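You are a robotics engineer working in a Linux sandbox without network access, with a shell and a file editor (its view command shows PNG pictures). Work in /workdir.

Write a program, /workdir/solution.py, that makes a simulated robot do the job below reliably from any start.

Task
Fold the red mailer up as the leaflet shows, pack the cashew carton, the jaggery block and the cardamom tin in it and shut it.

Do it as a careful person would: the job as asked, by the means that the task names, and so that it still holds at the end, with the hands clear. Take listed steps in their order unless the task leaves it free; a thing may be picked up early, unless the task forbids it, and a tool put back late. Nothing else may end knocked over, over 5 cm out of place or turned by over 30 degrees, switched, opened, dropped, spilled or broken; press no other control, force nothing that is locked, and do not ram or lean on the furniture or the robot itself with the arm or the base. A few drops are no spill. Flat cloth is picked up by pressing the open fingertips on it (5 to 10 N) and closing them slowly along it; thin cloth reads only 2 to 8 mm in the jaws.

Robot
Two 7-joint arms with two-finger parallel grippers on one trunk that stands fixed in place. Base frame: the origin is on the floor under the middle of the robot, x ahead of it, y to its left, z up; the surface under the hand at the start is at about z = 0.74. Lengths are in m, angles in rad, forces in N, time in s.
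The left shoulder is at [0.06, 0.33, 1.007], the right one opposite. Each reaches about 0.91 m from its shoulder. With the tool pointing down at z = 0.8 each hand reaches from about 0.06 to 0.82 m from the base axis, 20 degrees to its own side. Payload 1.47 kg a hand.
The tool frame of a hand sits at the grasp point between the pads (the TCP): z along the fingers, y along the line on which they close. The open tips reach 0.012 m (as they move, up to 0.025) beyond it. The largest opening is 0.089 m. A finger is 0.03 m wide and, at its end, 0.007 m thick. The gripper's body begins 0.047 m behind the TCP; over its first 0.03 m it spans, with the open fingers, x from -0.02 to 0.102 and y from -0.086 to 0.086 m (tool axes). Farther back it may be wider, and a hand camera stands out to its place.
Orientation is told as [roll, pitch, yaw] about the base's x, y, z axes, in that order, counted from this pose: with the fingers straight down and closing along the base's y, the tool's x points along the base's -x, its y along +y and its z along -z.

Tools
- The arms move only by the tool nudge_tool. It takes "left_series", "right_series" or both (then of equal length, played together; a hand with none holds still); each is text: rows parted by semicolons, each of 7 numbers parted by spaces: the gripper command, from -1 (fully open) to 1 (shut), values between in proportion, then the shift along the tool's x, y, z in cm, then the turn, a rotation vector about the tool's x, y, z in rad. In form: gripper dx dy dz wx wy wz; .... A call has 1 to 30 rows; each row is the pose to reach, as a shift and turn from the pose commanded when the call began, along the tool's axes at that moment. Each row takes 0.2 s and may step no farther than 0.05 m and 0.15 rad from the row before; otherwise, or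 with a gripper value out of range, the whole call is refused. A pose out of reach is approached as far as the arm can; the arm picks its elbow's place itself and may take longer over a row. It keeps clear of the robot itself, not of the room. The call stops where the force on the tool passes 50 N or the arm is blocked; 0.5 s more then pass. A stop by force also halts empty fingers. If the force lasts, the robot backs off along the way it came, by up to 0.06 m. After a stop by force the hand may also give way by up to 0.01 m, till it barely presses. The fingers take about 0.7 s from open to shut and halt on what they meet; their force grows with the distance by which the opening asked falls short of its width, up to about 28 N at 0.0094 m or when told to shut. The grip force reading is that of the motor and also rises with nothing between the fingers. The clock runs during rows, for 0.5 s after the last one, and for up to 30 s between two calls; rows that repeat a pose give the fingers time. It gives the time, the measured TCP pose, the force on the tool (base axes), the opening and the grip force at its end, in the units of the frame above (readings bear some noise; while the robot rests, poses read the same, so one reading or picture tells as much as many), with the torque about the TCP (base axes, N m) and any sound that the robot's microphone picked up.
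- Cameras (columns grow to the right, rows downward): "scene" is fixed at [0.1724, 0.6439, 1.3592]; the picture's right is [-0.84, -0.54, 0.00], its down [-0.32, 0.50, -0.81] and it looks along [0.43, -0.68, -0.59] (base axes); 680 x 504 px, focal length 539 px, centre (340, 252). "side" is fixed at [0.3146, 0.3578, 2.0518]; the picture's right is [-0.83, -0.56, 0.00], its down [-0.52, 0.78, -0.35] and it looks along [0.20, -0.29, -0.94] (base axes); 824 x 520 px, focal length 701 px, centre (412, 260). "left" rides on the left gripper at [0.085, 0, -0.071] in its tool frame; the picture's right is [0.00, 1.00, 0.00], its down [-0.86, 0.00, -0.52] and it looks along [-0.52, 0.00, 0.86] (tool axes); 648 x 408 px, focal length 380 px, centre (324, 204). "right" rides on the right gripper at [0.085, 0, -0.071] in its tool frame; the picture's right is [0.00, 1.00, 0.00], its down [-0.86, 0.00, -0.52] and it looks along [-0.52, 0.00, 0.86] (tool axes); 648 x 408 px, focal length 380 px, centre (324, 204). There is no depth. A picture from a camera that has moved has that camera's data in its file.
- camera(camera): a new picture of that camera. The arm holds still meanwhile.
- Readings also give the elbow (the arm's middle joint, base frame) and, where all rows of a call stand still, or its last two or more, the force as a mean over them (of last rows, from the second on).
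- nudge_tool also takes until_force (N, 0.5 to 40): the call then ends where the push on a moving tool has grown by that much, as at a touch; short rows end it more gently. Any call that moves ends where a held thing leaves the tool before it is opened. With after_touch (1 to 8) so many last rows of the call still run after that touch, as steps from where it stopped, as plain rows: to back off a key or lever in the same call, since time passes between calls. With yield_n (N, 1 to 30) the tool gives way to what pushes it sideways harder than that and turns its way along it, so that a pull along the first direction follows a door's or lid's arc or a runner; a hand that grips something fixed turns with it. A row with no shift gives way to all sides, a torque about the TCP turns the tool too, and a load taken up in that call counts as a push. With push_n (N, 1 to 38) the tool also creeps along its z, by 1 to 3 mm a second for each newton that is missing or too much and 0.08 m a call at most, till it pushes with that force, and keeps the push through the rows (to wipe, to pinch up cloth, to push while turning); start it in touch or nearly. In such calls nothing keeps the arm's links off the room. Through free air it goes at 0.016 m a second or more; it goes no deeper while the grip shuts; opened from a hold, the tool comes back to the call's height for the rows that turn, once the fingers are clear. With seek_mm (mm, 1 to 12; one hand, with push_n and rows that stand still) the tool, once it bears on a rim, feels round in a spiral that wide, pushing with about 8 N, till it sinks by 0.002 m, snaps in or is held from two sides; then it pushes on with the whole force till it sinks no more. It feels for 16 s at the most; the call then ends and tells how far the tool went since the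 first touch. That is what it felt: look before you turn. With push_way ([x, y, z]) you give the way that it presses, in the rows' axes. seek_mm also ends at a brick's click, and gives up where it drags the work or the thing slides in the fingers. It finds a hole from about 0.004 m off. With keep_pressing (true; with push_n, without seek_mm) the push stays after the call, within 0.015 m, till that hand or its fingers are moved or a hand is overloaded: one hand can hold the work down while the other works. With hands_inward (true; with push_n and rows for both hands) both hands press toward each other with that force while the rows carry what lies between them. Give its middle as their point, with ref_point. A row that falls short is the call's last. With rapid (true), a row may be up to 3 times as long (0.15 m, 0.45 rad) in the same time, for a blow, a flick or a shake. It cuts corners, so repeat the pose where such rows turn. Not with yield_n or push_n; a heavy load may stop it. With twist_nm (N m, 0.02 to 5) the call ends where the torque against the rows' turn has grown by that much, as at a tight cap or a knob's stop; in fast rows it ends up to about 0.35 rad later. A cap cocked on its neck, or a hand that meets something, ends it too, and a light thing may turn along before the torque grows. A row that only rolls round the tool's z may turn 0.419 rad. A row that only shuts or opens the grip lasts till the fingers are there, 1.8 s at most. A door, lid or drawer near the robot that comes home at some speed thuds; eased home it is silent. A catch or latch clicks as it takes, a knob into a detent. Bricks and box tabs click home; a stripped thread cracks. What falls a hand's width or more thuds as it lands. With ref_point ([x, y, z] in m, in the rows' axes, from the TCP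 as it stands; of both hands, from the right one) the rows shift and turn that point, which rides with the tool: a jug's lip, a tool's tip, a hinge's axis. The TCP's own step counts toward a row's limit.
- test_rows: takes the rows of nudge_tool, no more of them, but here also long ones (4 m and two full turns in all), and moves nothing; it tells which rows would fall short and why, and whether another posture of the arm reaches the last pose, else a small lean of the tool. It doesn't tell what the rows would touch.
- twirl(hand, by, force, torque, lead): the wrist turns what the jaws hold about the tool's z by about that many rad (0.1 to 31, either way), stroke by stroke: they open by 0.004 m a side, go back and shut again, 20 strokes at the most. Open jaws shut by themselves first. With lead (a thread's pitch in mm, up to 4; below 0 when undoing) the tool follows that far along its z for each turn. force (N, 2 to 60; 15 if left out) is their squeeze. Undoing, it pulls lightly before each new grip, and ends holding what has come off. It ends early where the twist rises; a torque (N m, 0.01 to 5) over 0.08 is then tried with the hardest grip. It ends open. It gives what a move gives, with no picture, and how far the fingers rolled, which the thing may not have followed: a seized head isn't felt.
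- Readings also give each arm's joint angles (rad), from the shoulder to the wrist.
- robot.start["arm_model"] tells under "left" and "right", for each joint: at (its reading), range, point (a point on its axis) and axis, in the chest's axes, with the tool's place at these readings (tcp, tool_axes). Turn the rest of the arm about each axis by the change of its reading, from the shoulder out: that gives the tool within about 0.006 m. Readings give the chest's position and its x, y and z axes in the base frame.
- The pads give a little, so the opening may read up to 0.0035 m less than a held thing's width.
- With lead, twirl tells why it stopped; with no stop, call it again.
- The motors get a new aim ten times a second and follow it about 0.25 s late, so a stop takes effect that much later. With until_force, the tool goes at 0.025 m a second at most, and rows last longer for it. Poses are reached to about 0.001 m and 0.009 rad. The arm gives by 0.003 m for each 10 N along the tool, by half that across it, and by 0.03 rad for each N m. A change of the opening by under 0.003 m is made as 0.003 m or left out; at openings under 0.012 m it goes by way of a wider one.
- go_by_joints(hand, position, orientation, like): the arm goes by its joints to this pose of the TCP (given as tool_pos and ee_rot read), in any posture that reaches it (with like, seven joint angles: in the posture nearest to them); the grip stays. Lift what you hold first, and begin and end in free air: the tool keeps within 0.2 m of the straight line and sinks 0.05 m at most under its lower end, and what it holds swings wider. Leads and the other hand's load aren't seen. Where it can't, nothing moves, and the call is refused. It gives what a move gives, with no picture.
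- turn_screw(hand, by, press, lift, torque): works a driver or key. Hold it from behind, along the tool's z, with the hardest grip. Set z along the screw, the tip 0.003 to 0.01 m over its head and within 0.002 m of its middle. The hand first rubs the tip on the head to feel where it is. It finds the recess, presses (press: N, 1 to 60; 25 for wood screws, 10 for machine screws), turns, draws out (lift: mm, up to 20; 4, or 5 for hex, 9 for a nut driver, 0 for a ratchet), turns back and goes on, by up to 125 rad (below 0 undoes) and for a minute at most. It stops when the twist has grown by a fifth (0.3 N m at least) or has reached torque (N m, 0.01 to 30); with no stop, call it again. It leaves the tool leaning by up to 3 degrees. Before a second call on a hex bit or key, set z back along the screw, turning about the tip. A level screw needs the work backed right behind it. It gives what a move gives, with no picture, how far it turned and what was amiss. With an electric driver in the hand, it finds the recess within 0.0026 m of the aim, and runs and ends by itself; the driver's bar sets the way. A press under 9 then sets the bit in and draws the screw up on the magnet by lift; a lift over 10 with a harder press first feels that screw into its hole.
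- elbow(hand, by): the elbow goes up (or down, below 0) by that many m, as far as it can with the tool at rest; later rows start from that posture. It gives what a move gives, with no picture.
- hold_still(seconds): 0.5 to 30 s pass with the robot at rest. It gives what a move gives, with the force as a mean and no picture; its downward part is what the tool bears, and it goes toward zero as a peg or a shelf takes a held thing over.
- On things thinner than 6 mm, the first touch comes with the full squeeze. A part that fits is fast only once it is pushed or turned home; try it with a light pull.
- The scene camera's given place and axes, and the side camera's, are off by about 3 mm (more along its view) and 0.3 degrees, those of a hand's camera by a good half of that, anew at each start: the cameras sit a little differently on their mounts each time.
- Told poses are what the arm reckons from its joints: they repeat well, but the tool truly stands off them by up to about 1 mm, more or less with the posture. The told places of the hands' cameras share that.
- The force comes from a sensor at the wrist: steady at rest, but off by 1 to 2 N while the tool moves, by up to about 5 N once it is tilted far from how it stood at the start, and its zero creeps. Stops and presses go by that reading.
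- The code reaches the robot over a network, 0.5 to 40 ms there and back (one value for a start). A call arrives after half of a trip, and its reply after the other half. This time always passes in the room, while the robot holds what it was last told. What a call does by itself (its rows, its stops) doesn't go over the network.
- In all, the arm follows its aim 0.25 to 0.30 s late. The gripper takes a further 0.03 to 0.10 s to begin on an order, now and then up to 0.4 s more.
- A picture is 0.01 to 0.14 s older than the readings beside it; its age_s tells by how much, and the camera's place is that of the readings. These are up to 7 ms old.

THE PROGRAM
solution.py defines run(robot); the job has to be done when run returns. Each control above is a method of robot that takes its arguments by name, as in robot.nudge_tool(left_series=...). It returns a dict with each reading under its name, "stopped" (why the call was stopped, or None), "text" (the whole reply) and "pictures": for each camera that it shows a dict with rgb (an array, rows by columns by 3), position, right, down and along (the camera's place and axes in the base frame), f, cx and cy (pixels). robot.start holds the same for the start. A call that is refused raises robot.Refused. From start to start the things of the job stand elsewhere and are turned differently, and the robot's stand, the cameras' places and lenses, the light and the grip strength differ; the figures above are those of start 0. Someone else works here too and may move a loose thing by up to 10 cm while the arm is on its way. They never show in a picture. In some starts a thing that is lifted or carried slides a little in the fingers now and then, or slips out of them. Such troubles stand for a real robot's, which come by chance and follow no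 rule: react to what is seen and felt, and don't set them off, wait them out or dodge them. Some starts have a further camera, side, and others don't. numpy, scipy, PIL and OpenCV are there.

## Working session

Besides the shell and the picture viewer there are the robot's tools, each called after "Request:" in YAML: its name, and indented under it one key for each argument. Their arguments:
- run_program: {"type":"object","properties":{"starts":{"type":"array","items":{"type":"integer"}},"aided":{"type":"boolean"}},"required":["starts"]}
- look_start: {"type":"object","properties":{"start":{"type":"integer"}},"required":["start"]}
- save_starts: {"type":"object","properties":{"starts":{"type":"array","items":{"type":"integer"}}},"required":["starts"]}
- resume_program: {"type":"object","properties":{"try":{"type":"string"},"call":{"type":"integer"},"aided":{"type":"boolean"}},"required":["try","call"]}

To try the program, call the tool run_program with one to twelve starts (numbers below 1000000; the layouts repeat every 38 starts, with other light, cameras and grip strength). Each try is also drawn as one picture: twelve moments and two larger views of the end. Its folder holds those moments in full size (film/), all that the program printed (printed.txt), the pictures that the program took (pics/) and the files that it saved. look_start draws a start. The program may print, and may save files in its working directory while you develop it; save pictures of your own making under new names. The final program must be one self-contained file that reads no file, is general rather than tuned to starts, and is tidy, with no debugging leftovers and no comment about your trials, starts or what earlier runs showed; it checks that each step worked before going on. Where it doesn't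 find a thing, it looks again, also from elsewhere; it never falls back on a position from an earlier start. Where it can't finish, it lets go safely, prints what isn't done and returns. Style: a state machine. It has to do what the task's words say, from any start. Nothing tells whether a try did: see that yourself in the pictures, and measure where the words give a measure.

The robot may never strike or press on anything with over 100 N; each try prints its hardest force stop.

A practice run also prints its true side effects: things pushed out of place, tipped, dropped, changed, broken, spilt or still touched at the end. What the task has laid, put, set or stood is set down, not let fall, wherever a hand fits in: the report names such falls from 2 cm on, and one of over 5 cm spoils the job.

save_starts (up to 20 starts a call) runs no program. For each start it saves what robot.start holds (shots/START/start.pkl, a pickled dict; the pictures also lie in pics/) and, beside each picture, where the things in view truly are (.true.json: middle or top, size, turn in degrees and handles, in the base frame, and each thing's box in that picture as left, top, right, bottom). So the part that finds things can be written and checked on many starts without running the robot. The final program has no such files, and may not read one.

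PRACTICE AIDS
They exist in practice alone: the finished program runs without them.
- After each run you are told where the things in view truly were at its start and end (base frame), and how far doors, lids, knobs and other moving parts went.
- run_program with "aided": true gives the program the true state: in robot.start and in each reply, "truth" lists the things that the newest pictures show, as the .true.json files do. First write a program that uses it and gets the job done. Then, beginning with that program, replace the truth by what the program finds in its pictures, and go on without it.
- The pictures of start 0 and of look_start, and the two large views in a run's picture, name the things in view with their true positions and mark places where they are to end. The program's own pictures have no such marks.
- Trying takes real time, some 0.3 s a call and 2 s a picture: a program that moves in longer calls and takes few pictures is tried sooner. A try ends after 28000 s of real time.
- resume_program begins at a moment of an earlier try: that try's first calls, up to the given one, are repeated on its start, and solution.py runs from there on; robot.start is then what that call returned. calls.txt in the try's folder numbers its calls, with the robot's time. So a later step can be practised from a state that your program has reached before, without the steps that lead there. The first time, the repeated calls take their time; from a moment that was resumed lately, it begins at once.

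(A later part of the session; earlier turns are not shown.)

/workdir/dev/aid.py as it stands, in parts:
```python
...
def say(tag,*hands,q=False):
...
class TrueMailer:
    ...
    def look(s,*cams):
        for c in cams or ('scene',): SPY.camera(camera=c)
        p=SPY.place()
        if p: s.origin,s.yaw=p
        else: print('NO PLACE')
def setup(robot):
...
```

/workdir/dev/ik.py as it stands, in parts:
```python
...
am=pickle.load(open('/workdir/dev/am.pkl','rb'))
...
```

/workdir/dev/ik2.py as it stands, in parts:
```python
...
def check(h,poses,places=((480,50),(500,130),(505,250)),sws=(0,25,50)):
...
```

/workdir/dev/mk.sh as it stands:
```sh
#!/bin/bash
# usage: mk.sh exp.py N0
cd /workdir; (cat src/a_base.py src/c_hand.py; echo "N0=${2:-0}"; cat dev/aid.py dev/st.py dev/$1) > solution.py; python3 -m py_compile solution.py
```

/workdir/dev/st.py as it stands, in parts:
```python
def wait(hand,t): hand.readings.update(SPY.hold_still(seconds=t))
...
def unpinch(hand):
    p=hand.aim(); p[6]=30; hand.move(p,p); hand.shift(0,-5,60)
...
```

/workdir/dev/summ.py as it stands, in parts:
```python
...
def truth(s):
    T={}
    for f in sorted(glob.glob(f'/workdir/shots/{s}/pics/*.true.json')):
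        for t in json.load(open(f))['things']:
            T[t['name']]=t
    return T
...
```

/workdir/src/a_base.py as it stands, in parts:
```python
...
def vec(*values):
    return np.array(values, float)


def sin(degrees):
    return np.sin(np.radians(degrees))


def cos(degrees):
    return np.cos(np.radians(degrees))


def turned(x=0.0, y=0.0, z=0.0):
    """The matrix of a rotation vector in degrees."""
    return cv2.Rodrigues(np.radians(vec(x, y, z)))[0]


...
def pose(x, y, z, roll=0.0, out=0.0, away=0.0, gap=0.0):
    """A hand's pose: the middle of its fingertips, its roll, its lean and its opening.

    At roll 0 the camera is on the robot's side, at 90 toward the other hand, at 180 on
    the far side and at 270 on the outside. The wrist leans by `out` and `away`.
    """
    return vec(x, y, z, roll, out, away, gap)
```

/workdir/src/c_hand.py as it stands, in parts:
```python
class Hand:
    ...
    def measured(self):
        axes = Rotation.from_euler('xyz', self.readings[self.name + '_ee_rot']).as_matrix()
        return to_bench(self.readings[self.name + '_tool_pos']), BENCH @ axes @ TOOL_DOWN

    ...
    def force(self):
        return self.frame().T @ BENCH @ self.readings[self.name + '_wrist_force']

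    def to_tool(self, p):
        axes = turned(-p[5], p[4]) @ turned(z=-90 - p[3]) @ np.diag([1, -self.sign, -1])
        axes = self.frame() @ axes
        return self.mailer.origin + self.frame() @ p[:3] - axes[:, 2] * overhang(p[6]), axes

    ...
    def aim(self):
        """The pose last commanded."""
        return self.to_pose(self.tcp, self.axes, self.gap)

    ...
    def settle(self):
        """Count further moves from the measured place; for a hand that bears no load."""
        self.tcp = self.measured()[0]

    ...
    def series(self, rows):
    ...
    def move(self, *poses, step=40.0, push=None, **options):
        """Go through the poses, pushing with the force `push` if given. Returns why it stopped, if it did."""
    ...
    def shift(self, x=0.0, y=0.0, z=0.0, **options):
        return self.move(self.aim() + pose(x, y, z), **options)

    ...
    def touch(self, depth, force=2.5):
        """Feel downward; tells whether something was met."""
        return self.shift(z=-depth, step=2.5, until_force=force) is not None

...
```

View /tmp/m.png

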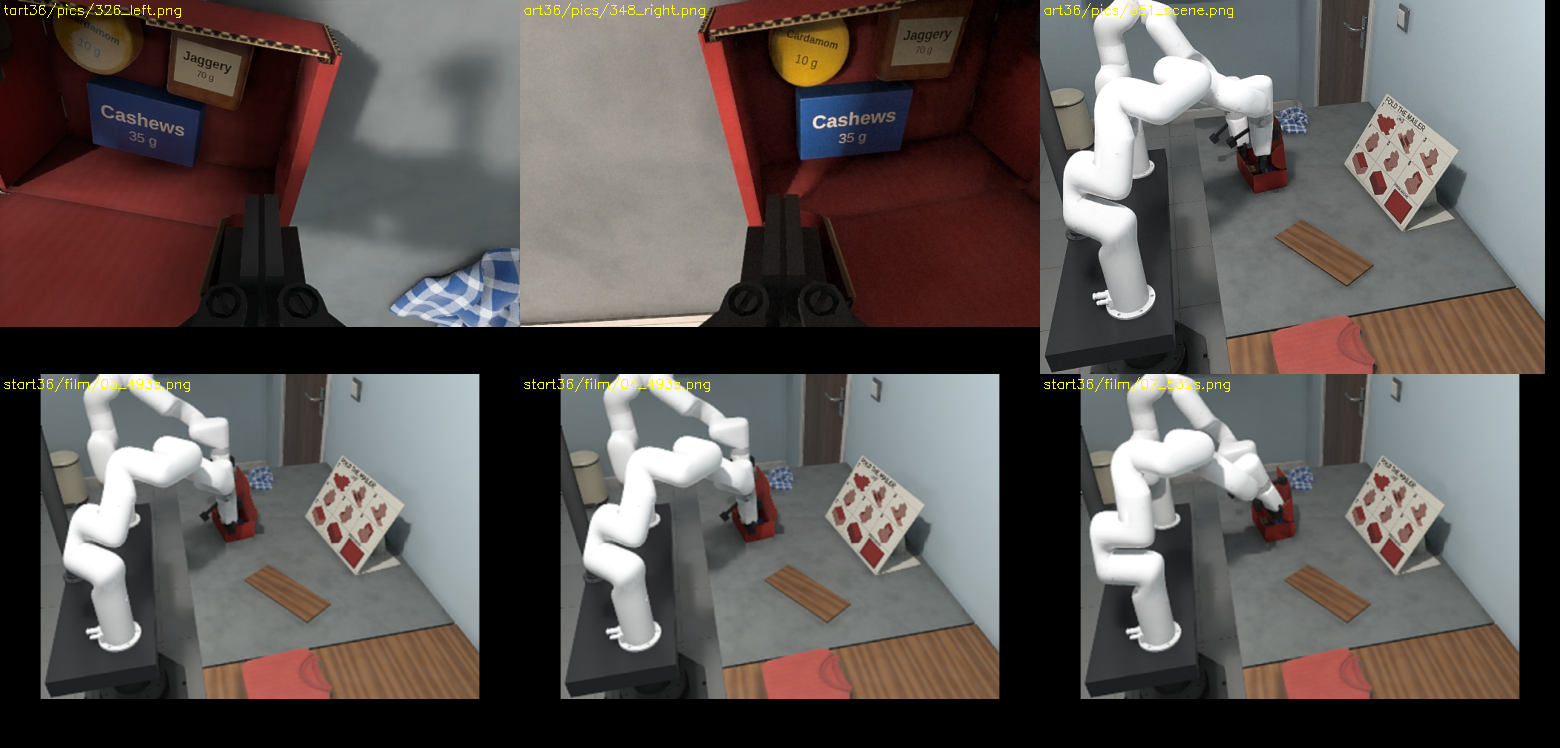

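```bash
cd /workdir; cat dev/ik.py dev/ik2.py; cat dev/rect.py dev/summ.py
```

```text
import sys; sys.path.insert(0,'/workdir/dev')
from lib0 import *
am=pickle.load(open('/workdir/dev/am.pkl','rb'))
def fk(m,q):
    R=np.eye(3); t=np.zeros(3); ax=[];pt=[]
    for i in range(7):
        a=np.array(m['axis'][i]); a=a/np.linalg.norm(a); p=np.array(m['point'][i])
        ax.append(R@a); pt.append(R@p+t)
        Ri=rv(a*(q[i]-m['at'][i])); t=t+R@(p-Ri@p); R=R@Ri
    tcp=R@np.array(m['tcp'])+t
    J=np.array([np.r_[np.cross(a,tcp-p),a] for a,p in zip(ax,pt)]).T
    return tcp+V(0,0,1.007),R@np.array(m['tool_axes']).T,J,np.array(pt)+V(0,0,1.007)
def swivel(pt,side):
    s,e,w=pt[0],pt[3],pt[4]; a=(w-s)/np.linalg.norm(w-s); up=V(0,0,1)-a*a[2]; up/=np.linalg.norm(up); out=np.cross(a,up)*side
    return np.arctan2((e-s)@out,(e-s)@up)
def ik(h,p,R,sw,q0):
    m=am[h]; q=np.array(q0,float); side=1 if h=='right' else -1
    for i in range(80):
        P,Q,J,pt=fk(m,q); s0=swivel(pt,side)
        g=[(swivel(fk(m,q+1e-4*np.eye(7)[k])[3],side)-s0)/1e-4 if k<4 else 0 for k in range(7)]
        e=np.r_[p-P,0.3*logR(R@Q.T),0.1*(np.radians(sw)-s0)]; A=np.vstack([J[:3],0.3*J[3:],0.1*np.array(g)])
        dq=A.T@np.linalg.solve(A@A.T+1e-4*np.eye(7),e); q+=dq*min(1,0.3/np.abs(dq).max())
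        if np.linalg.norm(e)<1e-4: break
    return q,np.linalg.norm(e)
if __name__=='__main__':
  M=Rz(-90)
  for c in (V(0.42,0.05,.74),V(0.505,0.25,.74)):
    print(c)
    for h,p,o in [('left',(-30,-135,0),(180,0,0)),('left',(0,310,0),(180,-90,18)),('left',(0,320,0),(-90,-90,18)),('left',(-250,0,0),(180,0,0)),('left',(-250,0,0),(-90,0,0)),('left',(-90,-10,30),(-90,-90,10)),('left',(-130,70,30),(180,180,42)),('left',(-50,40,20),(180,-130,28)),('left',(-50,-40,20),(180,130,28)),
       ('right',(0,35,0),(0,-10,25)),('right',(250,0,0),(0,0,0)),('right',(250,0,0),(-90,0,0)),('right',(90,-10,30),(-90,-90,10)),('right',(130,70,30),(0,0,42)),('right',(50,40,20),(0,-50,28)),('right',(50,-40,20),(0,40,30))]:
        R=M@ori(*o); P=c+M@V(*p)/1000-R[:,2]*0.0245; s=''
        for sw in (10,40):
            q,e=ik(h,P,R,sw,[-0.6,0.5,1.0,1.8,-0.3,1.0,0]); q[6]=(q[6]+np.pi)%(2*np.pi)-np.pi; s+=f' {np.round(q,1)} {e:.3f}'
        print(h[0],p,o,' '.join(s.split()))
import sys; sys.path.insert(0,'/workdir/dev')
from ik import *
exec(open('/workdir/src/a_base.py').read()+open('/workdir/src/c_hand.py').read())
class Ml: pass
def check(h,poses,places=((480,50),(500,130),(505,250)),sws=(0,25,50)):
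    for p in poses:
        s=f'{h[0]} {p}'
        for x,y in places:
            m=Ml(); m.origin=vec(-y,x,0); m.yaw=0
            H=Hand.__new__(Hand); H.sign=1 if h=='right' else -1; H.mailer=m
            t,A=H.to_tool(pose(*p)); P=BENCH.T@(t+TABLE_Z*UP)/1000; R=BENCH.T@A
            s+=f'\n    y{y}:'
            for sw in sws:
                q,e=ik(h,P,R,sw,[-0.6,0.5,1.0,1.8,-0.3,1.0,0]); c=-2.5+np.radians(p[3]); q[6]=(q[6]-c+np.pi)%(2*np.pi)-np.pi+c
                s+=f' [{q[3]:.1f} {q[4]:.1f} {q[5]:.1f} {q[6]:.1f}]'+('' if e<1e-3 else f'!{e:.2f}')
        print(s)
if __name__=='__main__':
    print(am['left']['range'])
    check('left',[(65,268,20,0,45),(65,70,215,0,45),(65,-98,150,0,45),(65,268,20,180,45),(65,-98,150,180,45),(125,85,20,0,55),(55,30,20,0,55),(125,-85,20,0,55),(55,-30,20,0,55),(55,-30,20,180,55),(70,0,30,0,0,-8)])
    check('right',[(125,85,20,0,55),(55,30,20,0,55),(125,-85,20,0,55),(70,0,30,0,0,-8),(150,-30,8,270,35),(150,-30,8,0,45)])
import sys; sys.path.insert(0,'dev')
from summ import *
import cv2
def pose(T):
    m=T['red mailer']; c=np.array(m['centre']); a=np.radians(m['yaw'])
    L={'red mailer right inner wall':(201.5,0),'red mailer left inner wall':(-201.5,0),'red mailer right outer wall':(127.5,0),'red mailer left outer wall':(-127.5,0),'red mailer front wall':(0,-93),'red mailer back wall':(0,93),'red mailer':(0,0),
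    'red mailer left front ear':(-116.2,-91.6),'red mailer right front ear':(116.2,-91.6),'red mailer left back ear':(-116.2,91.6),'red mailer right back ear':(116.2,91.6)}
    A=np.array([L[n] for n in L if n in T])/1000; B=np.array([T[n]['centre'][:2] for n in L if n in T])
    A0=A-A.mean(0);B0=B-B.mean(0)
    a=np.arctan2((A0[:,0]*B0[:,1]-A0[:,1]*B0[:,0]).sum(),(A0*B0).sum())
    R=np.array([[np.cos(a),-np.sin(a)],[np.sin(a),np.cos(a)]])
    return B.mean(0)-R@A.mean(0),a
def proj(p,P):
    d=P-np.array(p['position'])
    z=d@np.array(p['along'])
    return np.stack([p['cx']+p['f']*(d@np.array(p['right']))/z,p['cy']+p['f']*(d@np.array(p['down']))/z],-1)
def rect(p,c,a,xs,ys,z):
    X,Y=np.meshgrid(xs,ys)
    P=np.stack([c[0]+np.cos(a)*X-np.sin(a)*Y,c[1]+np.sin(a)*X+np.cos(a)*Y,0*X+z],-1)
    uv=(proj(p,P)-0.5).astype(np.float32)
    im=cv2.remap(p['rgb'],uv[...,0],uv[...,1],cv2.INTER_CUBIC)
    ok=(uv[...,0]>0)&(uv[...,1]>0)&(uv[...,0]<p['rgb'].shape[1]-1)&(uv[...,1]<p['rgb'].shape[0]-1)
    return im,ok
if __name__=='__main__':
    xs=np.arange(-260,260,0.5)/1000; ys=np.arange(330,-150,-0.5)/1000
    ims=[]
    for s in range(38):
        T=truth(s); d=pickle.load(open(f'shots/{s}/start.pkl','rb')); c,a=pose(T)
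        for k in ['scene','side','left']:
            im,ok=rect(d['pictures'][k],c,a,xs,ys,0.7425)
            if k=='left' or (k=='scene' and s<20):
                im=im.astype(np.float16); im[~ok]=np.nan; ims.append(im)
    ims=np.array(ims)
    med=np.vstack([np.nanmedian(ims[:,i:i+60].astype(np.float32),0) for i in range(0,ims.shape[1],60)])
    med=np.nan_to_num(med).astype(np.uint8)[...,::-1].copy()
    cv2.imwrite('dev/blank.png',med)
    for x in range(-250,260,50): cv2.putText(med,str(x),(int((x+260)*2)-10,12),0,0.4,(0,255,255)); cv2.line(med,(int((x+260)*2),15),(int((x+260)*2),25),(0,255,255))
    for y in range(-150,330,50): cv2.putText(med,str(y),(0,int((330-y)*2)),0,0.4,(0,255,255)); cv2.line(med,(30,int((330-y)*2)),(40,int((330-y)*2)),(0,255,255))
    cv2.imwrite('/tmp/a.png',cv2.resize(med,None,fx=1.5,fy=1.5))
import json,glob,pickle,numpy as np
def truth(s):
    T={}
    for f in sorted(glob.glob(f'/workdir/shots/{s}/pics/*.true.json')):
        for t in json.load(open(f))['things']:
            T[t['name']]=t
    return T
if __name__=='__main__':
  for s in range(38):
    T=truth(s); d=pickle.load(open(f'shots/{s}/start.pkl','rb'))
    m=T['red mailer']
    print(s,m['centre'],m['size'],m['yaw'],'|',*[ (T[n]['centre'],T[n]['size'],T[n]['yaw']) if n in T else None for n in ['cashew carton','jaggery block','cardamom tin']],list(d['pictures']))
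  names=set()
  for s in range(38): names|=set(truth(s))
  print(names)
```

```bash
cd /workdir; cp src/a_base.py dev/old_a.py; cp src/c_hand.py dev/old_c.py; sed -i "s#/workdir/src/a_base.py#/workdir/dev/old_a.py#; s#/workdir/src/c_hand.py#/workdir/dev/old_c.py#" dev/ik2.py; cat > /tmp/t.py <<'E'
import sys; sys.path.insert(0,'/workdir/dev')
from ik2 import *
print(am['left']['range'])
pl=((500,130),(560,130),(620,130),(505,250),(600,250))
check('left',[(82,-15,90,180,0,-58),(82,-50,110,180,0,-58),(90,-20,72,180,40,0),(90,-20,72,90,40,0)],pl,(10,40))
check('right',[(124,59,140,90,15,0),(82,17,140,180,0,-15),(82,-15,90,180,0,-58),(55,-30,200,235,90,0),(55,-55,115,125,90,0),(10,-15,95,90,15,0),(10,-15,95,270,15,0)],pl,(10,40))
E
python3 /tmp/t.py
```

```text
[[-3.05433, 3.05433], [-2.02458, 2.05949], [-3.05433, 3.05433], [-0.05236, 3.15905], [-3.05433, 3.05433], [-1.65806, 3.10669], [-3.05433, 3.05433]]
l (82, -15, 90, 180, 0, -58)
    y130: [2.8 -2.5 0.7 2.6] [2.8 -2.5 1.0 2.2]
    y130: [2.6 -2.5 0.6 2.6] [2.7 -2.5 0.9 2.2]
    y130: [2.4 -2.6 0.6 2.6] [2.4 -2.5 0.9 2.1]
    y250: [2.8 -3.1 0.5 2.9] [2.8 -2.9 0.6 2.2]
    y250: [2.5 -3.0 0.5 2.9] [2.5 -2.8 0.6 2.1]
l (82, -50, 110, 180, 0, -58)
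    y130: [2.9 -2.4 0.6 2.5] [3.0 -2.4 1.0 2.2]
    y130: [2.7 -2.5 0.6 2.6] [2.8 -2.4 0.9 2.1]
    y130: [2.5 -2.5 0.6 2.6] [2.6 -2.5 0.9 2.1]
    y250: [2.9 -3.1 0.4 2.9] [2.9 -2.8 0.5 2.1]
    y250: [2.6 -3.0 0.4 2.9] [2.6 -2.7 0.6 2.1]
l (90, -20, 72, 180, 40, 0)
    y130: [2.4 0.8 0.8 -0.6] [2.4 -0.0 0.6 -0.1]
    y130: [2.1 0.7 0.9 -0.6] [2.2 -0.0 0.7 -0.1]
    y130: [1.9 0.7 0.9 -0.5] [1.9 -0.0 0.8 -0.1]
    y250: [2.2 0.6 1.0 -0.7] [2.3 -0.0 0.9 -0.3]
    y250: [1.9 0.6 1.1 -0.6] [1.9 -0.0 1.0 -0.2]
l (90, -20, 72, 90, 40, 0)
    y130: [2.4 0.8 0.8 -2.2] [2.4 -0.0 0.6 -1.7]
    y130: [2.1 0.7 0.9 -2.2] [2.2 -0.0 0.7 -1.7]
    y130: [1.9 0.7 0.9 -2.1] [1.9 -0.0 0.8 -1.6]
    y250: [2.2 0.6 1.0 -2.3] [2.3 -0.0 0.9 -1.8]
    y250: [1.9 0.6 1.1 -2.2] [1.9 -0.0 1.0 -1.8]
r (124, 59, 140, 90, 15, 0)
    y130: [1.8 0.1 0.9 -1.1] [1.7 -0.6 1.0 -0.7]
    y130: [1.5 0.1 1.0 -1.1] [1.5 -0.5 1.1 -0.8]
    y130: [1.1 0.1 1.1 -1.2] [1.1 -0.5 1.2 -0.9]
    y250: [1.4 0.0 1.0 -0.9] [1.4 -0.6 1.0 -0.6]
    y250: [0.4 0.0 1.4 -1.0] [0.4 -0.5 1.4 -0.9]
r (82, 17, 140, 180, 0, -15)
    y130: [1.9 -0.5 0.8 1.1] [1.8 -1.0 1.1 1.4]
    y130: [1.6 -0.4 0.9 1.0] [1.6 -1.0 1.1 1.2]
    y130: [1.4 -0.4 0.9 0.8] [1.3 -1.0 1.2 1.1]
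    y250: [1.4 -0.4 1.0 1.1] [1.3 -1.0 1.2 1.3]
    y250: [0.8 -0.4 1.2 0.9] [0.8 -0.9 1.3 1.1]
r (82, -15, 90, 180, 0, -58)
    y130: [2.2 -1.8 0.9 2.4] [2.3 -2.0 1.4 2.3]
    y130: [2.1 -1.9 0.9 2.4] [2.1 -2.1 1.3 2.2]
    y130: [1.9 -1.9 0.8 2.3] [2.0 -2.1 1.2 2.1]
    y250: [1.8 -1.6 1.0 2.3] [1.8 -1.9 1.4 2.2]
    y250: [1.6 -1.6 0.9 2.1] [1.6 -2.0 1.2 2.0]
r (55, -30, 200, 235, 90, 0)
    y130: [2.2 1.8 1.3 -0.1] [2.2 1.5 0.8 -0.2]
    y130: [2.0 1.7 1.3 -0.0] [2.0 1.4 0.8 -0.0]
    y130: [1.8 1.7 1.3 0.1] [1.8 1.3 0.9 0.1]
    y250: [2.0 2.0 1.1 -0.1] [2.0 1.7 0.7 -0.2]
    y250: [1.6 1.8 1.1 0.1] [1.6 1.5 0.7 0.0]
r (55, -55, 115, 125, 90, 0)
    y130: [2.2 1.8 1.3 -2.3] [2.2 1.6 0.9 -2.3]
    y130: [2.0 1.8 1.3 -2.1] [2.0 1.5 0.9 -2.2]
    y130: [1.8 1.7 1.3 -2.0] [1.8 1.3 0.9 -2.0]
    y250: [2.0 2.0 1.2 -2.2] [2.0 1.8 0.8 -2.4]
    y250: [1.7 1.9 1.2 -2.0] [1.7 1.6 0.8 -2.1]
r (10, -15, 95, 90, 15, 0)
    y130: [1.8 0.0 0.7 -0.8] [1.7 -0.7 0.8 -0.4]
    y130: [1.5 0.0 0.8 -0.9] [1.5 -0.6 0.9 -0.5]
    y130: [1.2 0.0 1.0 -1.0] [1.2 -0.6 1.0 -0.7]
    y250: [1.3 -0.0 0.9 -0.7] [1.2 -0.6 1.0 -0.4]
    y250: [0.1 -14.1 1.5 -0.7]!0.19 [0.4 -7.5 1.4 -0.6]!0.11
r (10, -15, 95, 270, 15, 0)
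    y130: [1.8 0.0 0.7 2.3] [1.7 -0.7 0.8 2.7]
    y130: [1.5 0.0 0.8 2.2] [1.5 -0.6 0.9 2.6]
    y130: [1.2 0.0 1.0 2.2] [1.2 -0.6 1.0 2.5]
    y250: [1.3 -0.0 0.9 2.4] [1.2 -0.6 1.0 2.7]
    y250: [0.5 -4.6 1.5 2.1]!0.20 [0.4 -14.6 1.6 2.6]!0.20
```

```bash
cd /workdir; cat >> dev/st.py <<'E'
def together(paths,step=40.0,**options):
    rows={h:h.rows(p,step) for h,p in paths.items()}
    n=max(map(len,rows.values()))
    rows={h:r+[r[-1]]*(n-len(r)) for h,r in rows.items()}
    i=0
    while i<n:
        j=min(n,i+30)
        while any(abs(r[j-1][3]-r[i][3])>140 for r in rows.values()): j-=1
        h=next(iter(rows))
        reply=h.robot.nudge_tool(**{h.name+'_series':h.series(r[i:j]) for h,r in rows.items()},**options)
        h.readings.update(reply)
        if reply['stopped']:
            print('STOP',reply['stopped'])
            for h,r in rows.items(): h.tcp,h.axes=h.measured()
            return reply['stopped']
        for h,r in rows.items(): (h.tcp,h.axes),h.gap=h.to_tool(r[j-1]),r[j-1][6]
        i=j
def lid_point(L,s,n=0): return 59-s*sin(L)-n*cos(L),69.35+s*cos(L)-n*sin(L)
def wg(w,L,gap,back=0,slide=0,lean=15):
    d=42+back*sin(lean); y,z=lid_point(L,72+back*cos(lean),d*sin(w))
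    return pose(82.2+d*cos(w),y+slide,z,90+w,lean*cos(w),-lean*sin(w)-L,gap)
def wings(M,L,R,slide=60):
    def both(*p,**o): return together({L:p,R:p},**o)
    both(pose(205,-35,165,60,0,0,60),wg(0,0,60)+pose(50,-10,30)); L.settle(); R.settle()
    both(wg(0,0,60)-pose(0,10,0),wg(0,0,0),wg(0,0,0)); say('gripped',L,R,q=True)
    both(*[wg(w,0,0,0,slide*w/97) for w in np.linspace(0,97,16)[1:]]); say('twisted',L,R,q=True)
    M.origin=M.origin+turned(z=M.yaw)@vec(0,slide,0)
    for a,b in ((0,15),(15,30),(30,45)):
        both(*[wg(97,x,0) for x in np.linspace(a,b,4)[1:]]); say(f'L{b}',L,R,q=True)
    both(*[wg(97,45,0)]*5,wg(92,45,20),wg(92,45,20)); say('open',L,R)
    both(wg(92,45,20,38),wg(92,45,20,38)+pose(70,0,20)); say('off',L,R,q=True)
E
cat > dev/e10.py <<'E'
def run(robot):
    M,L,R=setup(robot); R.gap=0; M.look('scene','side'); say('start',L,R)
    unpinch(R); wings(M,L,R)
    together({L:[pose(220,0,140,180,30,0)],R:[pose(220,-20,170,200,40,0,60)]}); M.look('scene','side'); say('end',L,R,q=True)
E
dev/mk.sh e10.py 255
```

```text
(no output)
```

Request:
resume_program:
  try: "038_start36"
  call: 255
  aided: true

```text
start 36: the program ran to its end; ended at 490 s after 15 calls; force stops 0; side effects: none; picture: runs/041_start36/film.png
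truly, at the start (base frame, m): red mailer middle [0.502, 0.13, 0.741], turned -91.0 degrees; cashew carton middle [0.606, -0.249, 0.758], turned 29.0 degrees; red mailer inside top [0.506, 0.13, 0.743], turned -91.0 degrees; jaggery block middle [0.657, -0.329, 0.758], turned 36.0 degrees; cardamom tin middle [0.556, -0.168, 0.758], turned 32.0 degrees; red mailer front wall middle [0.409, 0.132, 0.741], turned to 0.0 degrees (shut 90.0, open 0.0); red mailer right front ear middle [0.409, 0.015, 0.741], turned to -0.0 degrees (shut 90.0, open 0.0); red mailer left front ear middle [0.412, 0.248, 0.741], turned to -0.0 degrees (shut 90.0, open 0.0); red mailer right inner wall middle [0.499, -0.071, 0.741], turned to 0.0 degrees (shut 90.0, open 0.0); red mailer right outer wall middle [0.5, 0.003, 0.741], turned to -0.0 degrees (shut 90.0, open 0.0); red mailer left outer wall middle [0.503, 0.258, 0.741], turned to -0.0 degrees (shut 90.0, open 0.0); goods board middle [0.606, -0.249, 0.744], turned 32.0 degrees; red mailer right wall top middle [0.5, -0.034, 0.741], turned to 0.0 degrees (shut 90.0, open 0.0); red mailer left wall top middle [0.504, 0.295, 0.741], turned to 0.0 degrees (shut 90.0, open 0.0); red mailer back wall middle [0.595, 0.129, 0.741], turned to -0.0 degrees (shut 90.0, open 0.0); red mailer left inner wall middle [0.504, 0.332, 0.741], turned to 0.0 degrees (shut 90.0, open 0.0)
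truly, at the end (base frame, m): red mailer middle [0.556, 0.194, 0.741], turned -81.0 degrees; cashew carton middle [0.58, 0.183, 0.753], turned 95.0 degrees; red mailer inside top [0.56, 0.195, 0.743], turned -81.0 degrees; jaggery block middle [0.521, 0.217, 0.753], turned 94.0 degrees; cardamom tin middle [0.529, 0.147, 0.753], turned 78.0 degrees; red mailer left lid wing middle [0.553, 0.28, 0.852], turned to 82.8 degrees (shut 90.0, open 0.0); red mailer left wall top middle [0.542, 0.283, 0.81], turned to 82.1 degrees (shut 90.0, open 0.0); red mailer right lid wing middle [0.58, 0.112, 0.852], turned to 83.4 degrees (shut 90.0, open 0.0); red mailer right wall top middle [0.57, 0.105, 0.81], turned to 84.9 degrees (shut 90.0, open 0.0); red mailer left outer wall middle [0.541, 0.286, 0.776], turned to 89.6 degrees (shut 90.0, open 0.0); red mailer left inner wall middle [0.542, 0.279, 0.777], turned to 97.2 degrees (shut 90.0, open 0.0); red mailer right outer wall middle [0.571, 0.102, 0.776], turned to 89.6 degrees (shut 90.0, open 0.0); red mailer tuck flap middle [0.554, 0.194, 0.942], turned to -0.0 degrees (shut 90.0, open 0.0); red mailer lid middle [0.589, 0.199, 0.862], turned to 23.4 degrees (shut 90.0, open 0.0); red mailer front wall middle [0.497, 0.185, 0.775], turned to 89.4 degrees (shut 90.0, open 0.0); red mailer back wall middle [0.614, 0.203, 0.776], turned to 91.1 degrees (shut 90.0, open 0.0)
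truly, parts that move: red mailer front wall turns from 90 (shut) to 0 (open) degrees: 0 at the start, 0 to 89.4 on the way, 89.4 at the end; red mailer right front ear turns from 90 (shut) to 0 (open) degrees: -0 at the start, -0 to 89.6 on the way, 89.5 at the end; red mailer left front ear turns from 90 (shut) to 0 (open) degrees: -0 at the start, -0 to -0 on the way, -0 at the end; red mailer right inner wall turns from 90 (shut) to 0 (open) degrees: 0 at the start, 0 to 94.5 on the way, 94.5 at the end; red mailer right outer wall turns from 90 (shut) to 0 (open) degrees: -0 at the start, -0 to 89.9 on the way, 89.6 at the end; red mailer left outer wall turns from 90 (shut) to 0 (open) degrees: -0 at the start, -0 to 89.6 on the way, 89.6 at the end; red mailer right wall top turns from 90 (shut) to 0 (open) degrees: 0 at the start, 0 to 86.1 on the way, 84.9 at the end; red mailer left wall top turns from 90 (shut) to 0 (open) degrees: 0 at the start, 0 to 82.1 on the way, 82.1 at the end
[257] start l[211.6 -1.2 129.] F[-0.1 -0.2 -0.2] r[89.8 -35.2 42.1] F[0.9 -0.3 0.4] w9.7 m[0 0]+0 F=89 B=89 rfe=90 lO=90 lT=82 rO=90 rT=86 rI=94 L=6
[261] gripped l[123.7 58.5 141.5] F[-0.1 -0.7 0.8] w2.9 q[-0. 0.1 -0.1 2.2 0.3 0.9 -1.7] r[124.5 58.8 142.1] F[-0.2 0.5 2.] w2.9 q[0.7 0.6 -0.2 1.5 0.4 1. -1.3] m[1 -1]+0 lI=97 L=1
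[262] twisted l[77.4 77.3 141.4] F[-0.7 0.1 -0.1] w3.2 q[0. 0. 0.1 2.3 -0.2 0.6 0.6] r[77.1 75.9 142.3] F[-0.4 -1. 2.3] w3.2 q[1.2 0.7 -0.6 1.4 0.3 1. 0.6] m[-9 52]-0 tilt5 L=6 lW=97 rW=96 B=84 F=93
[263] L15 l[77.2 -0. 128.9] F[-1.9 -0.3 0.] w3.2 q[-0. -0.1 0.1 2.5 -0.7 0.2 1.1] r[77.2 -0.4 129.] F[-0.5 0.8 3.4] w3.2 q[1.5 0.7 -0.8 1.8 0.2 0.5 0.7] m[0 0]-0 L=14 B=90 F=89
[264] L30 l[77.1 -13.1 111.9] F[-0.6 0.7 -0.1] w2.9 q[-0.1 -0.1 0.2 2.5 -2. 0.2 2.3] r[77.6 -13.6 112.4] F[-0. 0.6 2.8] w3.2 q[1.7 0.8 -1. 2. 0.1 0.1 0.9] m[0 1]-0 L=29
[265] L45 l[77.3 -21.4 91.2] F[-1.9 0.5 -0.2] w3.2 q[-0. -0. 0.3 2.7 -2.4 0.7 2.9] r[77.6 -22. 92.] F[-0.7 -0.1 3.1] w3.2 q[1.9 1.1 -1.1 2.1 0.2 -0.1 1.1] m[0 1]-0 L=44
[266] open l[80.7 -22. 91.2] F[-0.3 0.5 0.3] w19.9 r[81.5 -22.6 90.2] F[0.3 0.6 -0.5] w19.9 m[-1 2]+0 L=23 lW=83 rW=83
[267] off l[150.9 -55.3 130.6] F[-0.5 0.2 -0.5] w19.9 q[-0.1 -0.3 0.1 2.8 -2.7 0.4 2.9] r[150.5 -54.9 129.5] F[0.3 0.4 -0.5] w19.9 q[2. 0.9 -1.2 2.4 0.2 -0.3 1.] m[-1 2]+0
[270] end l[219.4 -2. 140.4] F[0.3 -0.2 0.4] q[2.3 -0.8 -2.5 1.4 -3.1 -1.2 2.9] r[220.6 -22.5 170.2] F[0.2 0.2 0.4] w60.0 q[-0.3 0.5 0.7 1.8 0.5 0.9 0.2] m[0 0]+0
```

```bash
cd /workdir; cat >> dev/st.py <<'E'
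def tuck_point(L,K,t,n=0):
    y,z=lid_point(L,115.2); return y-t*sin(L+K)+n*cos(L+K),z+t*cos(L+K)+n*sin(L+K)
def tg(L,K,gap,x=52): return pose(x,*tuck_point(L,K,44),270-L-K,90,0,gap)
def straddle(L,K,t,out=10):
    y,z=tuck_point(L,K,t,1.35); back=59-((z-69.35)*sin(L)-1.35)/cos(L)
    gap=np.clip(back-y,57,85)
    return pose(5,y+gap/2,z+15*sin(out),90,out,0,gap)
def tuck(M,L,R):
    R.move(wg(92,45,20),wg(92,45,20),wg(92,45,20,38),wg(92,45,20,38)+pose(60,0,20),pose(150,-50,165,190,0,-10,50),tg(45,0,50,125)); R.settle(); say('beside',R,q=True)
    R.move(tg(45,0,50),tg(45,0,0),tg(45,0,0)); say('tuck held',R,L)
    L.move(wg(92,45,20),wg(92,45,20),wg(92,45,20,38),wg(92,45,20,38)+pose(70,0,20),pose(165,0,140,180,0,0),pose(150,110,100,180,30,20),pose(0,100,45,180,42,20)); L.settle(); say('behind',L,q=True)
    L.move(pose(0,80,45,180,42,20)); L.move(pose(0,74.5,45,180,42,20),step=3); say('stop',L,R)
    a=(45,0)
    for b in ((55,30),(55,70),(52,95),(52,100),(52,104)):
        R.move(*[tg(*x,0) for x in np.linspace(a,b,6)[1:]]); say(str(b),R,L); a=b
    wait(R,3)
    R.move(*[tg(*x,0) for x in np.linspace(a,(38,60),8)[1:]],tg(38,60,24),tg(38,60,24),tg(38,60,24,110)); say('let go',R,L,q=True)
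def shut(M,L,R):
    R.move(pose(110,-25,200,130,45,0,57),straddle(33,30,50)+pose(0,0,10)); R.settle(); say('above',R,q=True); SPY.camera(camera='right')
    a=(33,30,50)
    for b in ((39,70,48),(44,95,42),(50,112,38),(58,116,34),(66,114,28),(75,105,19)):
        R.move(*[straddle(*x) for x in np.linspace(a,b,4)[1:]]); say(str(b),R,L); a=b
        if np.linalg.norm(R.force())>15: break
    SPY.camera(camera='right')
    R.move(R.aim()+pose(0,-2,0,0,0,0,8),R.aim()+pose(0,-2,70,0,0,0,8)); say('up',R,L)
    R.move(pose(0,-30,150,90,10),pose(0,-30,110,90,10),pose(0,-35,85,90,10),step=15); say('down',R,L)
    print(R.touch(25,12)); say('home',R,L)
    R.shift(0,0,80); L.shift(30,30,40); say('done'); SPY.camera(camera='right')
E
cat > dev/e11.py <<'E'
def run(robot):
    M,L,R=setup(robot); R.gap=L.gap=0; M.look('scene','side'); say('start',L,R)
    tuck(M,L,R); shut(M,L,R); M.look('scene','side'); say('end',L,R,q=True)
E
dev/mk.sh e11.py 265
```

```text
(no output)
```

Request:
resume_program:
  try: "041_start36"
  call: 265
  aided: true

```text
start 36: the program ran to its end; ended at 535 s after 31 calls; force stops 0; side effects: none; picture: runs/042_start36/film.png
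truly, at the start (base frame, m): red mailer middle [0.502, 0.13, 0.741], turned -91.0 degrees; cashew carton middle [0.606, -0.249, 0.758], turned 29.0 degrees; red mailer inside top [0.506, 0.13, 0.743], turned -91.0 degrees; jaggery block middle [0.657, -0.329, 0.758], turned 36.0 degrees; cardamom tin middle [0.556, -0.168, 0.758], turned 32.0 degrees; red mailer front wall middle [0.409, 0.132, 0.741], turned to 0.0 degrees (shut 90.0, open 0.0); red mailer right front ear middle [0.409, 0.015, 0.741], turned to -0.0 degrees (shut 90.0, open 0.0); red mailer left front ear middle [0.412, 0.248, 0.741], turned to -0.0 degrees (shut 90.0, open 0.0); red mailer right inner wall middle [0.499, -0.071, 0.741], turned to 0.0 degrees (shut 90.0, open 0.0); red mailer right outer wall middle [0.5, 0.003, 0.741], turned to -0.0 degrees (shut 90.0, open 0.0); red mailer left outer wall middle [0.503, 0.258, 0.741], turned to -0.0 degrees (shut 90.0, open 0.0); goods board middle [0.606, -0.249, 0.744], turned 32.0 degrees; red mailer right wall top middle [0.5, -0.034, 0.741], turned to 0.0 degrees (shut 90.0, open 0.0); red mailer left wall top middle [0.504, 0.295, 0.741], turned to 0.0 degrees (shut 90.0, open 0.0); red mailer back wall middle [0.595, 0.129, 0.741], turned to -0.0 degrees (shut 90.0, open 0.0); red mailer left inner wall middle [0.504, 0.332, 0.741], turned to 0.0 degrees (shut 90.0, open 0.0)
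truly, at the end (base frame, m): red mailer middle [0.555, 0.193, 0.741], turned -81.0 degrees; cashew carton middle [0.58, 0.182, 0.753], turned 95.0 degrees; jaggery block middle [0.519, 0.215, 0.753], turned 96.0 degrees; red mailer back wall middle [0.613, 0.202, 0.776], turned to 90.9 degrees (shut 90.0, open 0.0); red mailer lid middle [0.556, 0.193, 0.818], turned to 80.9 degrees (shut 90.0, open 0.0); red mailer left wall top middle [0.541, 0.282, 0.81], turned to 82.1 degrees (shut 90.0, open 0.0); red mailer left lid wing middle [0.539, 0.274, 0.793], turned to 88.9 degrees (shut 90.0, open 0.0); red mailer left inner wall middle [0.541, 0.278, 0.777], turned to 97.2 degrees (shut 90.0, open 0.0); red mailer tuck flap middle [0.5, 0.184, 0.795], turned to 97.5 degrees (shut 90.0, open 0.0); red mailer left outer wall middle [0.54, 0.285, 0.776], turned to 89.6 degrees (shut 90.0, open 0.0); red mailer right wall top middle [0.57, 0.104, 0.81], turned to 84.3 degrees (shut 90.0, open 0.0); red mailer front wall middle [0.497, 0.183, 0.775], turned to 89.4 degrees (shut 90.0, open 0.0); red mailer right lid wing middle [0.566, 0.111, 0.793], turned to 88.9 degrees (shut 90.0, open 0.0); red mailer left front ear middle [0.508, 0.276, 0.774], turned to 89.5 degrees (shut 90.0, open 0.0); red mailer right inner wall middle [0.569, 0.108, 0.777], turned to 95.1 degrees (shut 90.0, open 0.0); red mailer right outer wall middle [0.571, 0.101, 0.776], turned to 89.6 degrees (shut 90.0, open 0.0)
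truly, parts that move: red mailer front wall turns from 90 (shut) to 0 (open) degrees: 0 at the start, 0 to 89.6 on the way, 89.4 at the end; red mailer right front ear turns from 90 (shut) to 0 (open) degrees: -0 at the start, -0 to 89.6 on the way, 89.5 at the end; red mailer left front ear turns from 90 (shut) to 0 (open) degrees: -0 at the start, -0 to 89.5 on the way, 89.5 at the end; red mailer right inner wall turns from 90 (shut) to 0 (open) degrees: 0 at the start, 0 to 95.1 on the way, 95.1 at the end; red mailer right outer wall turns from 90 (shut) to 0 (open) degrees: -0 at the start, -0 to 89.9 on the way, 89.6 at the end; red mailer left outer wall turns from 90 (shut) to 0 (open) degrees: -0 at the start, -0 to 89.6 on the way, 89.6 at the end; red mailer right wall top turns from 90 (shut) to 0 (open) degrees: 0 at the start, 0 to 86.1 on the way, 84.3 at the end; red mailer left wall top turns from 90 (shut) to 0 (open) degrees: 0 at the start, 0 to 82.1 on the way, 82.1 at the end
[267] start l[77.1 -23.1 91.] F[-1.9 0.5 -0.2] w3.2 r[78. -23. 91.9] F[-0.7 -0.1 3.1] w3.2 m[0 0]+0 rfe=90 lO=90 lT=82 lI=97 rO=90 rT=85 rI=94 L=44 lW=96 rW=95 B=91 F=89
[268] beside r[124.8 -53.4 180.6] F[1.1 0.3 0.1] w50.3 q[0.6 0.6 -0.4 1.9 1.8 1.7 -0.2] m[1 0]-0 rW=88
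[269] tuck held r[51.8 -53.8 181.9] F[1.1 0.5 0.5] w3.2 l[76.8 -23.2 91.4] F[-0.3 0.5 0.3] w2.9 m[1 0]-0
[270] behind l[0.2 99.6 45.5] F[0.7 0.6 0.6] q[0.2 1. -0.5 1.2 1.1 1.6 -0.4] m[0 -1]-0 lW=88
[272] stop l[-0.4 74.1 44.8] F[0.6 0.2 0.5] r[51.7 -53.8 182.2] F[0.2 0.3 2.4] w3.2 m[0 -1]-0
[273] (55, 30) r[52.2 -79.9 138.6] F[-0.4 -1.1 0.9] w3.2 l[-0.3 74.3 44.8] F[0.8 0.8 0.3] m[0 0]+0 L=55 K=29
[274] (55, 70) r[51.8 -71.8 110.3] F[0.8 -1.5 1.2] w2.9 l[-0.2 74.6 44.5] F[0.9 1.8 -0.5] m[0 1]-0 K=69
[275] (52, 95) r[51.9 -56.3 103.1] F[1.1 -1.5 0.6] w2.9 l[-0.4 74.5 44.7] F[0.5 1.8 0.2] m[0 1]-0 L=52 K=94
[276] (52, 100) r[51.6 -54.6 99.7] F[1.6 -3.8 0.2] w3.2 l[0.5 75.6 45.7] F[1.8 3.4 1.] m[-1 2]+0 tilt1
[277] (52, 104) r[52.3 -53.4 96.1] F[2.1 -5.6 0.6] w3.6 l[1.5 76.9 47.1] F[2.1 5.2 2.7] m[-1 4]+2 tilt2 L=55
[279] let go r[109.8 -56.3 153.6] F[0.5 0.3 0.] w23.9 q[0.6 0.7 -0.4 1.9 1.9 1.7 -1.1] l[-0.4 74.2 44.8] F[0.6 -0.2 0.3] q[0.3 0.9 -0.5 1.4 1.1 1.6 -0.4] m[1 0]+1 L=37 K=56
[280] above r[5.4 -19. 202.7] F[0.4 0.5 0.] w56.8 q[1.1 0.9 -0.7 0.9 0.7 1.4 -1.2] m[1 0]+0
[282] (39, 70, 48) r[4.6 -30.5 147.6] F[0.6 1. 0.7] w60.0 l[-0.2 74.1 44.8] F[0.7 0. 0.8] m[1 0]+0 K=67
[283] (44, 95, 42) r[4.2 -19.8 124.6] F[-0. -1.3 2.1] w60.4 l[-0.1 74.4 44.9] F[0.5 1. 0.3] m[1 0]+1 L=42 K=94
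[284] (50, 112, 38) r[4.3 -13.8 112.9] F[0.2 -2. 3.7] w58.0 l[-0.2 74.4 44.9] F[0.6 1.4 0.6] m[1 0]+1 L=47 K=109
[285] (58, 116, 34) r[4.4 -11.9 104.6] F[1.1 -1.5 6.4] w62.9 l[-0.2 74.4 44.9] F[0.8 1.4 0.8] m[1 0]+1 L=50 K=113
[286] (66, 114, 28) r[4.5 -11.6 97.3] F[0.9 0.7 7.6] w69.2 l[-0.1 74.2 44.9] F[0.7 0.8 0.8] m[1 0]+1 L=55
[287] (75, 105, 19) r[3.9 -12. 89.] F[-0.4 1.3 6.8] w79.6 l[-0.2 74.3 44.8] F[0.6 0.3 0.7] m[1 0]+1 L=61 K=109
[289] up r[4.8 -17.4 153.6] F[0.2 0.6 -0.1] w85.1 l[-0.2 74.1 44.8] F[0.5 -0.1 0.8] m[1 0]+1 K=106
[290] down r[-0.7 -34.1 87.7] F[0.6 1.2 4.1] l[-0.3 74.2 44.8] F[0.5 -0.1 0.9] m[1 0]+1 L=81 K=98
True
[291] home r[-0.9 -33.5 87.8] F[0.9 0.8 2.5] l[-0.1 74.3 44.8] F[0.8 0.2 0.7] m[1 0]+1
[293] done m[1 0]+1
[296] end l[30.1 104.8 84.8] F[0.9 0.2 1.] q[0.2 0.9 -0.5 1.2 1.1 1.7 -0.4] r[-2. -34.1 166.7] F[0.3 0.9 -0.1] q[1.2 0.8 -0.7 1.1 0.7 1.3 -1.2] m[0 0]+0 lfe=90
```

```bash
cd /workdir; cat dev/top.py | head -40; cat dev/e7.py dev/e8.py; cat > /tmp/t.py <<'E'
import sys; sys.path.insert(0,'/workdir/dev')
from rect import *
for s in range(38):
    T=truth(s); c,a=pose(T); b=T['goods board']
    print(s,np.round(c,3),round(np.degrees(a)),'board',b['centre'][:2],b['yaw'])
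print([n for n in T if 'mailer' not in n])
E
python3 /tmp/t.py
```

```text
import sys; sys.path.insert(0,'dev')
from rect import *
ims=[]
xs=np.arange(-0.7,0.55,0.004); ys=np.arange(1.2,0.15,-0.004)
for s in range(38):
    T=truth(s); d=pickle.load(open(f'shots/{s}/start.pkl','rb'))
    im,ok=rect(d['pictures']['side'],(0,0),-np.pi/2,xs,ys,0.742)
    im=im[...,::-1].copy()
    for sy in (0.33,-0.33):
        cv2.circle(im,(int((-sy+0.7)/0.004),int((1.2-0.06)/0.004)),int(0.71/0.004),(0,255,0) if sy>0 else (255,255,0),1)
    cv2.putText(im,str(s),(3,20),0,0.7,(0,255,255),2)
    ims.append(im)
while len(ims)%6: ims.append(ims[0]*0)
cv2.imwrite('/tmp/a.png',np.vstack([np.hstack(ims[i:i+6]) for i in range(0,len(ims),6)]))
def run(robot):
    M,L,R=setup(robot)
    R.move(pose(200,0,200)); R.move(pose(200,0,200,270),pose(55,45,60,270,20,0,60)); R.settle()
    R.hold_down(pose(45,45,13,270,20,0,60),35); say('hold',R,q=True)
    L.move(pose(-45,-150,100)); M.look(); say('above',L,q=True)
    if not pry(L,vec(-45,-59),vec(0,-1),68,(0,0,0),50,11,28): return
    say('hold',R)
    def on(a):
        if a<=90: return pose(45,-59-68*cos(a)-1.4*sin(a)-15-3*max(0,(45-a)/25),max(2,1.4+68*sin(a)-np.interp(a,[20,90],[23,12])))
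        return pose(45,-59-57*cos(a)-1.4*sin(a)-15,1.4+57*sin(a)-1.4*cos(a))
    L.move(pose(45,-155,45),on(20)-pose(0,8,0))
    for a,b in ((20,45),(45,70),(70,90),(90,141)):
        L.move(*[on(x) for x in np.linspace(a,b,6)]); say(f'fold {b}',L)
    M.look()
    def back(): L.move(*[on(x) for x in (120,100,80,60)]); say('back',L)
    def fwd(): L.move(*[on(x) for x in (80,100,120,132,141)]); say('fwd',L)
    back(); fwd(); back(); fwd(); SPY.hold_still(seconds=15); L.shift(); say('dwelt',L); back()
def run(robot):
    M,L,R=setup(robot)
    front(M,L,R); back(M,L,R)
    ears(M,L,R); R.let_up(90)
    R.move(pose(200,0,140,90,10),pose(200,0,140,270,10))
    ears(M,R,L,28); strip(M,R); M.look('scene','side'); say('end')
0 [0.497 0.131] -117 board [0.546, -0.287] -113.0
1 [0.549 0.246] -88 board [0.618, -0.102] -102.0Traceback (most recent call last):
  File "/tmp/t.py", line 4, in <module>
    T=truth(s); c,a=pose(T); b=T['goods board']
                               ~^^^^^^^^^^^^^^^
KeyError: 'goods board'
```

```bash
cd /workdir; cat > /tmp/t.py <<'E'
import sys; sys.path.insert(0,'/workdir/dev')
from rect import *
for s in range(38):
    T=truth(s); c,a=pose(T); b=T.get('goods board') or T['cashew carton']
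    print(s,np.round(c,3),round(np.degrees(a)),'board',b['centre'][:2],b['yaw'])
print([n for n in T if 'mailer' not in n])
E
python3 /tmp/t.py; python3 dev/top.py; grep -n "def run" -A14 runs/029_start36/solution.py runs/030_start36/solution.py runs/031_start36/solution.py runs/037_start36/solution.py runs/038_start36/solution.py | cut -d- -f3- | cut -c1-260
```

```text
0 [0.497 0.131] -117 board [0.546, -0.287] -113.0
1 [0.549 0.246] -88 board [0.618, -0.102] -102.0
2 [0.579 0.258] -121 board [0.736, -0.127] 66.0
3 [0.572 0.297] -81 board [0.644, -0.183] -148.0
4 [0.604 0.241] -49 board [0.692, -0.076] 76.0
5 [0.49  0.022] -107 board [0.565, -0.359] 47.0
6 [0.449 0.205] -86 board [0.645, -0.242] 169.0
7 [0.459 0.155] -101 board [0.502, -0.255] 70.0
8 [0.537 0.168] -70 board [0.575, -0.195] -125.0
9 [0.394 0.206] -105 board [0.575, -0.175] -93.0
10 [0.433 0.117] -126 board [0.534, -0.223] -72.0
11 [0.511 0.171] -104 board [0.538, -0.137] -66.0
12 [0.521 0.172] -111 board [0.573, -0.214] 71.0
13 [0.579 0.25 ] -35 board [0.618, -0.158] -77.0
14 [0.511 0.086] -98 board [0.608, -0.342] -78.0
15 [0.525 0.183] -116 board [0.679, -0.184] 137.0
16 [0.552 0.215] -97 board [0.683, -0.137] -16.0
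17 [0.52  0.193] -111 board [0.608, -0.226] -97.0
18 [0.506 0.081] -89 board [0.507, -0.341] -28.0
19 [0.563 0.185] -89 board [0.741, -0.207] -87.0
20 [0.564 0.195] -111 board [0.696, -0.124] -79.0
21 [0.498 0.155] -61 board [0.504, -0.258] 32.0
22 [0.461 0.23 ] -60 board [0.586, -0.196] -105.0
23 [0.5   0.143] -86 board [0.589, -0.324] 92.0
24 [0.433 0.244] -116 board [0.565, -0.194] 68.0
25 [0.456 0.084] -87 board [0.602, -0.29] 123.0
26 [0.506 0.094] -58 board [0.5, -0.273] -110.0
27 [0.513 0.068] -95 board [0.553, -0.31] -65.0
28 [0.506 0.232] -78 board [0.567, -0.205] 129.0
29 [0.503 0.101] -62 board [0.587, -0.31] -10.0
30 [0.429 0.22 ] -97 board [0.483, -0.176] -145.0
31 [0.53  0.184] -72 board [0.607, -0.235] 110.0
32 [0.563 0.244] -77 board [0.614, -0.162] -31.0
33 [0.453 0.125] -85 board [0.479, -0.294] 122.0
34 [0.477 0.179] -17 board [0.581, -0.226] 171.0
35 [0.416 0.125] -92 board [0.582, -0.309] -177.0
36 [0.502 0.13 ] -91 board [0.606, -0.249] 32.0
37 [0.522 0.178] -98 board [0.568, -0.247] 72.0
['cashew carton', 'jaggery block', 'cardamom tin', 'goods board']
runs/029_start36/solution.py:314:def run(robot):
    global TOL
    TOL=1
    M,L,R=setup(robot)
    R.gap=26; R.tcp-=R.frame()@R.give(R.force())
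    say('start',L,R)
    for g,z in ((21,28),(17,30),(13,32),(9,34),(0,34),(0,32)):
        p=pose(94.8-max(g,9.5)/2,-8,z,0,0,-5,g); L.move(p,p,step=1); say(f'g{g} {L.readings["left_grasp_force"]}',L)
    SPY.camera(camera='left')
    p[6]=40; L.move(p,p); say('open',L)
    L.shift(-20,0,90); SPY.camera(camera='left'); say('end'); R.let_up(60); say('end')

runs/030_start36/solution.py:314:def run(robot):
    global TOL
    TOL=1
    M,L,R=setup(robot)
    R.gap=26; R.tcp-=R.frame()@R.give(R.force())
    say('start',L,R)
    for g,z in ((30,24),(35,10),(27,11),(21,12),(15,13),(9,14),(0,14),(0,12),(0,10)):
        p=pose(94.8-max(g+2,9.5)/2,-8,z,0,0,-5,g); L.move(p,p,step=3); say(f'g{g} {L.readings["left_grasp_force"]}',L)
    SPY.camera(camera='left')
    p[6]=40; L.move(p,p); say('open',L)
    L.shift(0,0,90); SPY.camera(camera='left'); say('end'); R.let_up(60); say('end')

runs/031_start36/solution.py:339:def run(robot):
    M,L,R=setup(robot)
    R.move(pose(200,0,150,270),pose(240,0,130,90))
    M.look(); pinch(L)
    L.shift(50,0,0,step=10); M.look(); say('moved',L)
    strip(M,R); roll(R)
    p=L.aim(); p[6]=35; L.move(p,p); L.shift(0,0,90); M.look('scene','side'); say('end')

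runs/037_start36/solution.py:347:def run(robot):
    global TOL
    TOL=1
    M,L,R=setup(robot); L.gap=0; R.gap=0
    R.move(pose(86,-8,14,0,0,-5,24),pose(86,14,22,0,0,-20,24)); say('leant',R,q=True)
    R.move(*[pose(90.5,14,20,0,0,-20,8)]*2); say('shut',R)
    for n in (8,16,24,32,40,48):
        R.move(pose(91.5,14,15,0,0,-20,8)+pose(*R.give(vec(1,0,-n))*vec(.7,.6,1)),step=2); say(f'n{n} {R.readings["right_grasp_force"]}',R)
    R.move(pose(90,14,18,0,0,-20,13),*[pose(90,14,18,0,0,-20,36)]*2); say('open',R)
    R.move(pose(90,-8,100,0,0,-5,60)); say('up')
    p=L.here(); p[6]=30; L.move(p,p); L.shift(0,0,70); M.look('scene','side'); say('end')

runs/038_start36/solution.py:372:def run(robot):
    M,L,R=setup(robot)
    L.move(pose(220,-20,130,20))
    pack(M,R,'cashew carton',0,29,75,0,-17,180)
    pack(M,R,'jaggery block',-33,-25,48,8,0,90)
    pack(M,R,'cardamom tin',33,-25,47,-8,0,0)
    SPY.camera(camera='right'); M.look()
    pinch(R,-35,42); wing(L,(30,60,100,130,150,165,178)); M.look('scene','side'); say('end')
```

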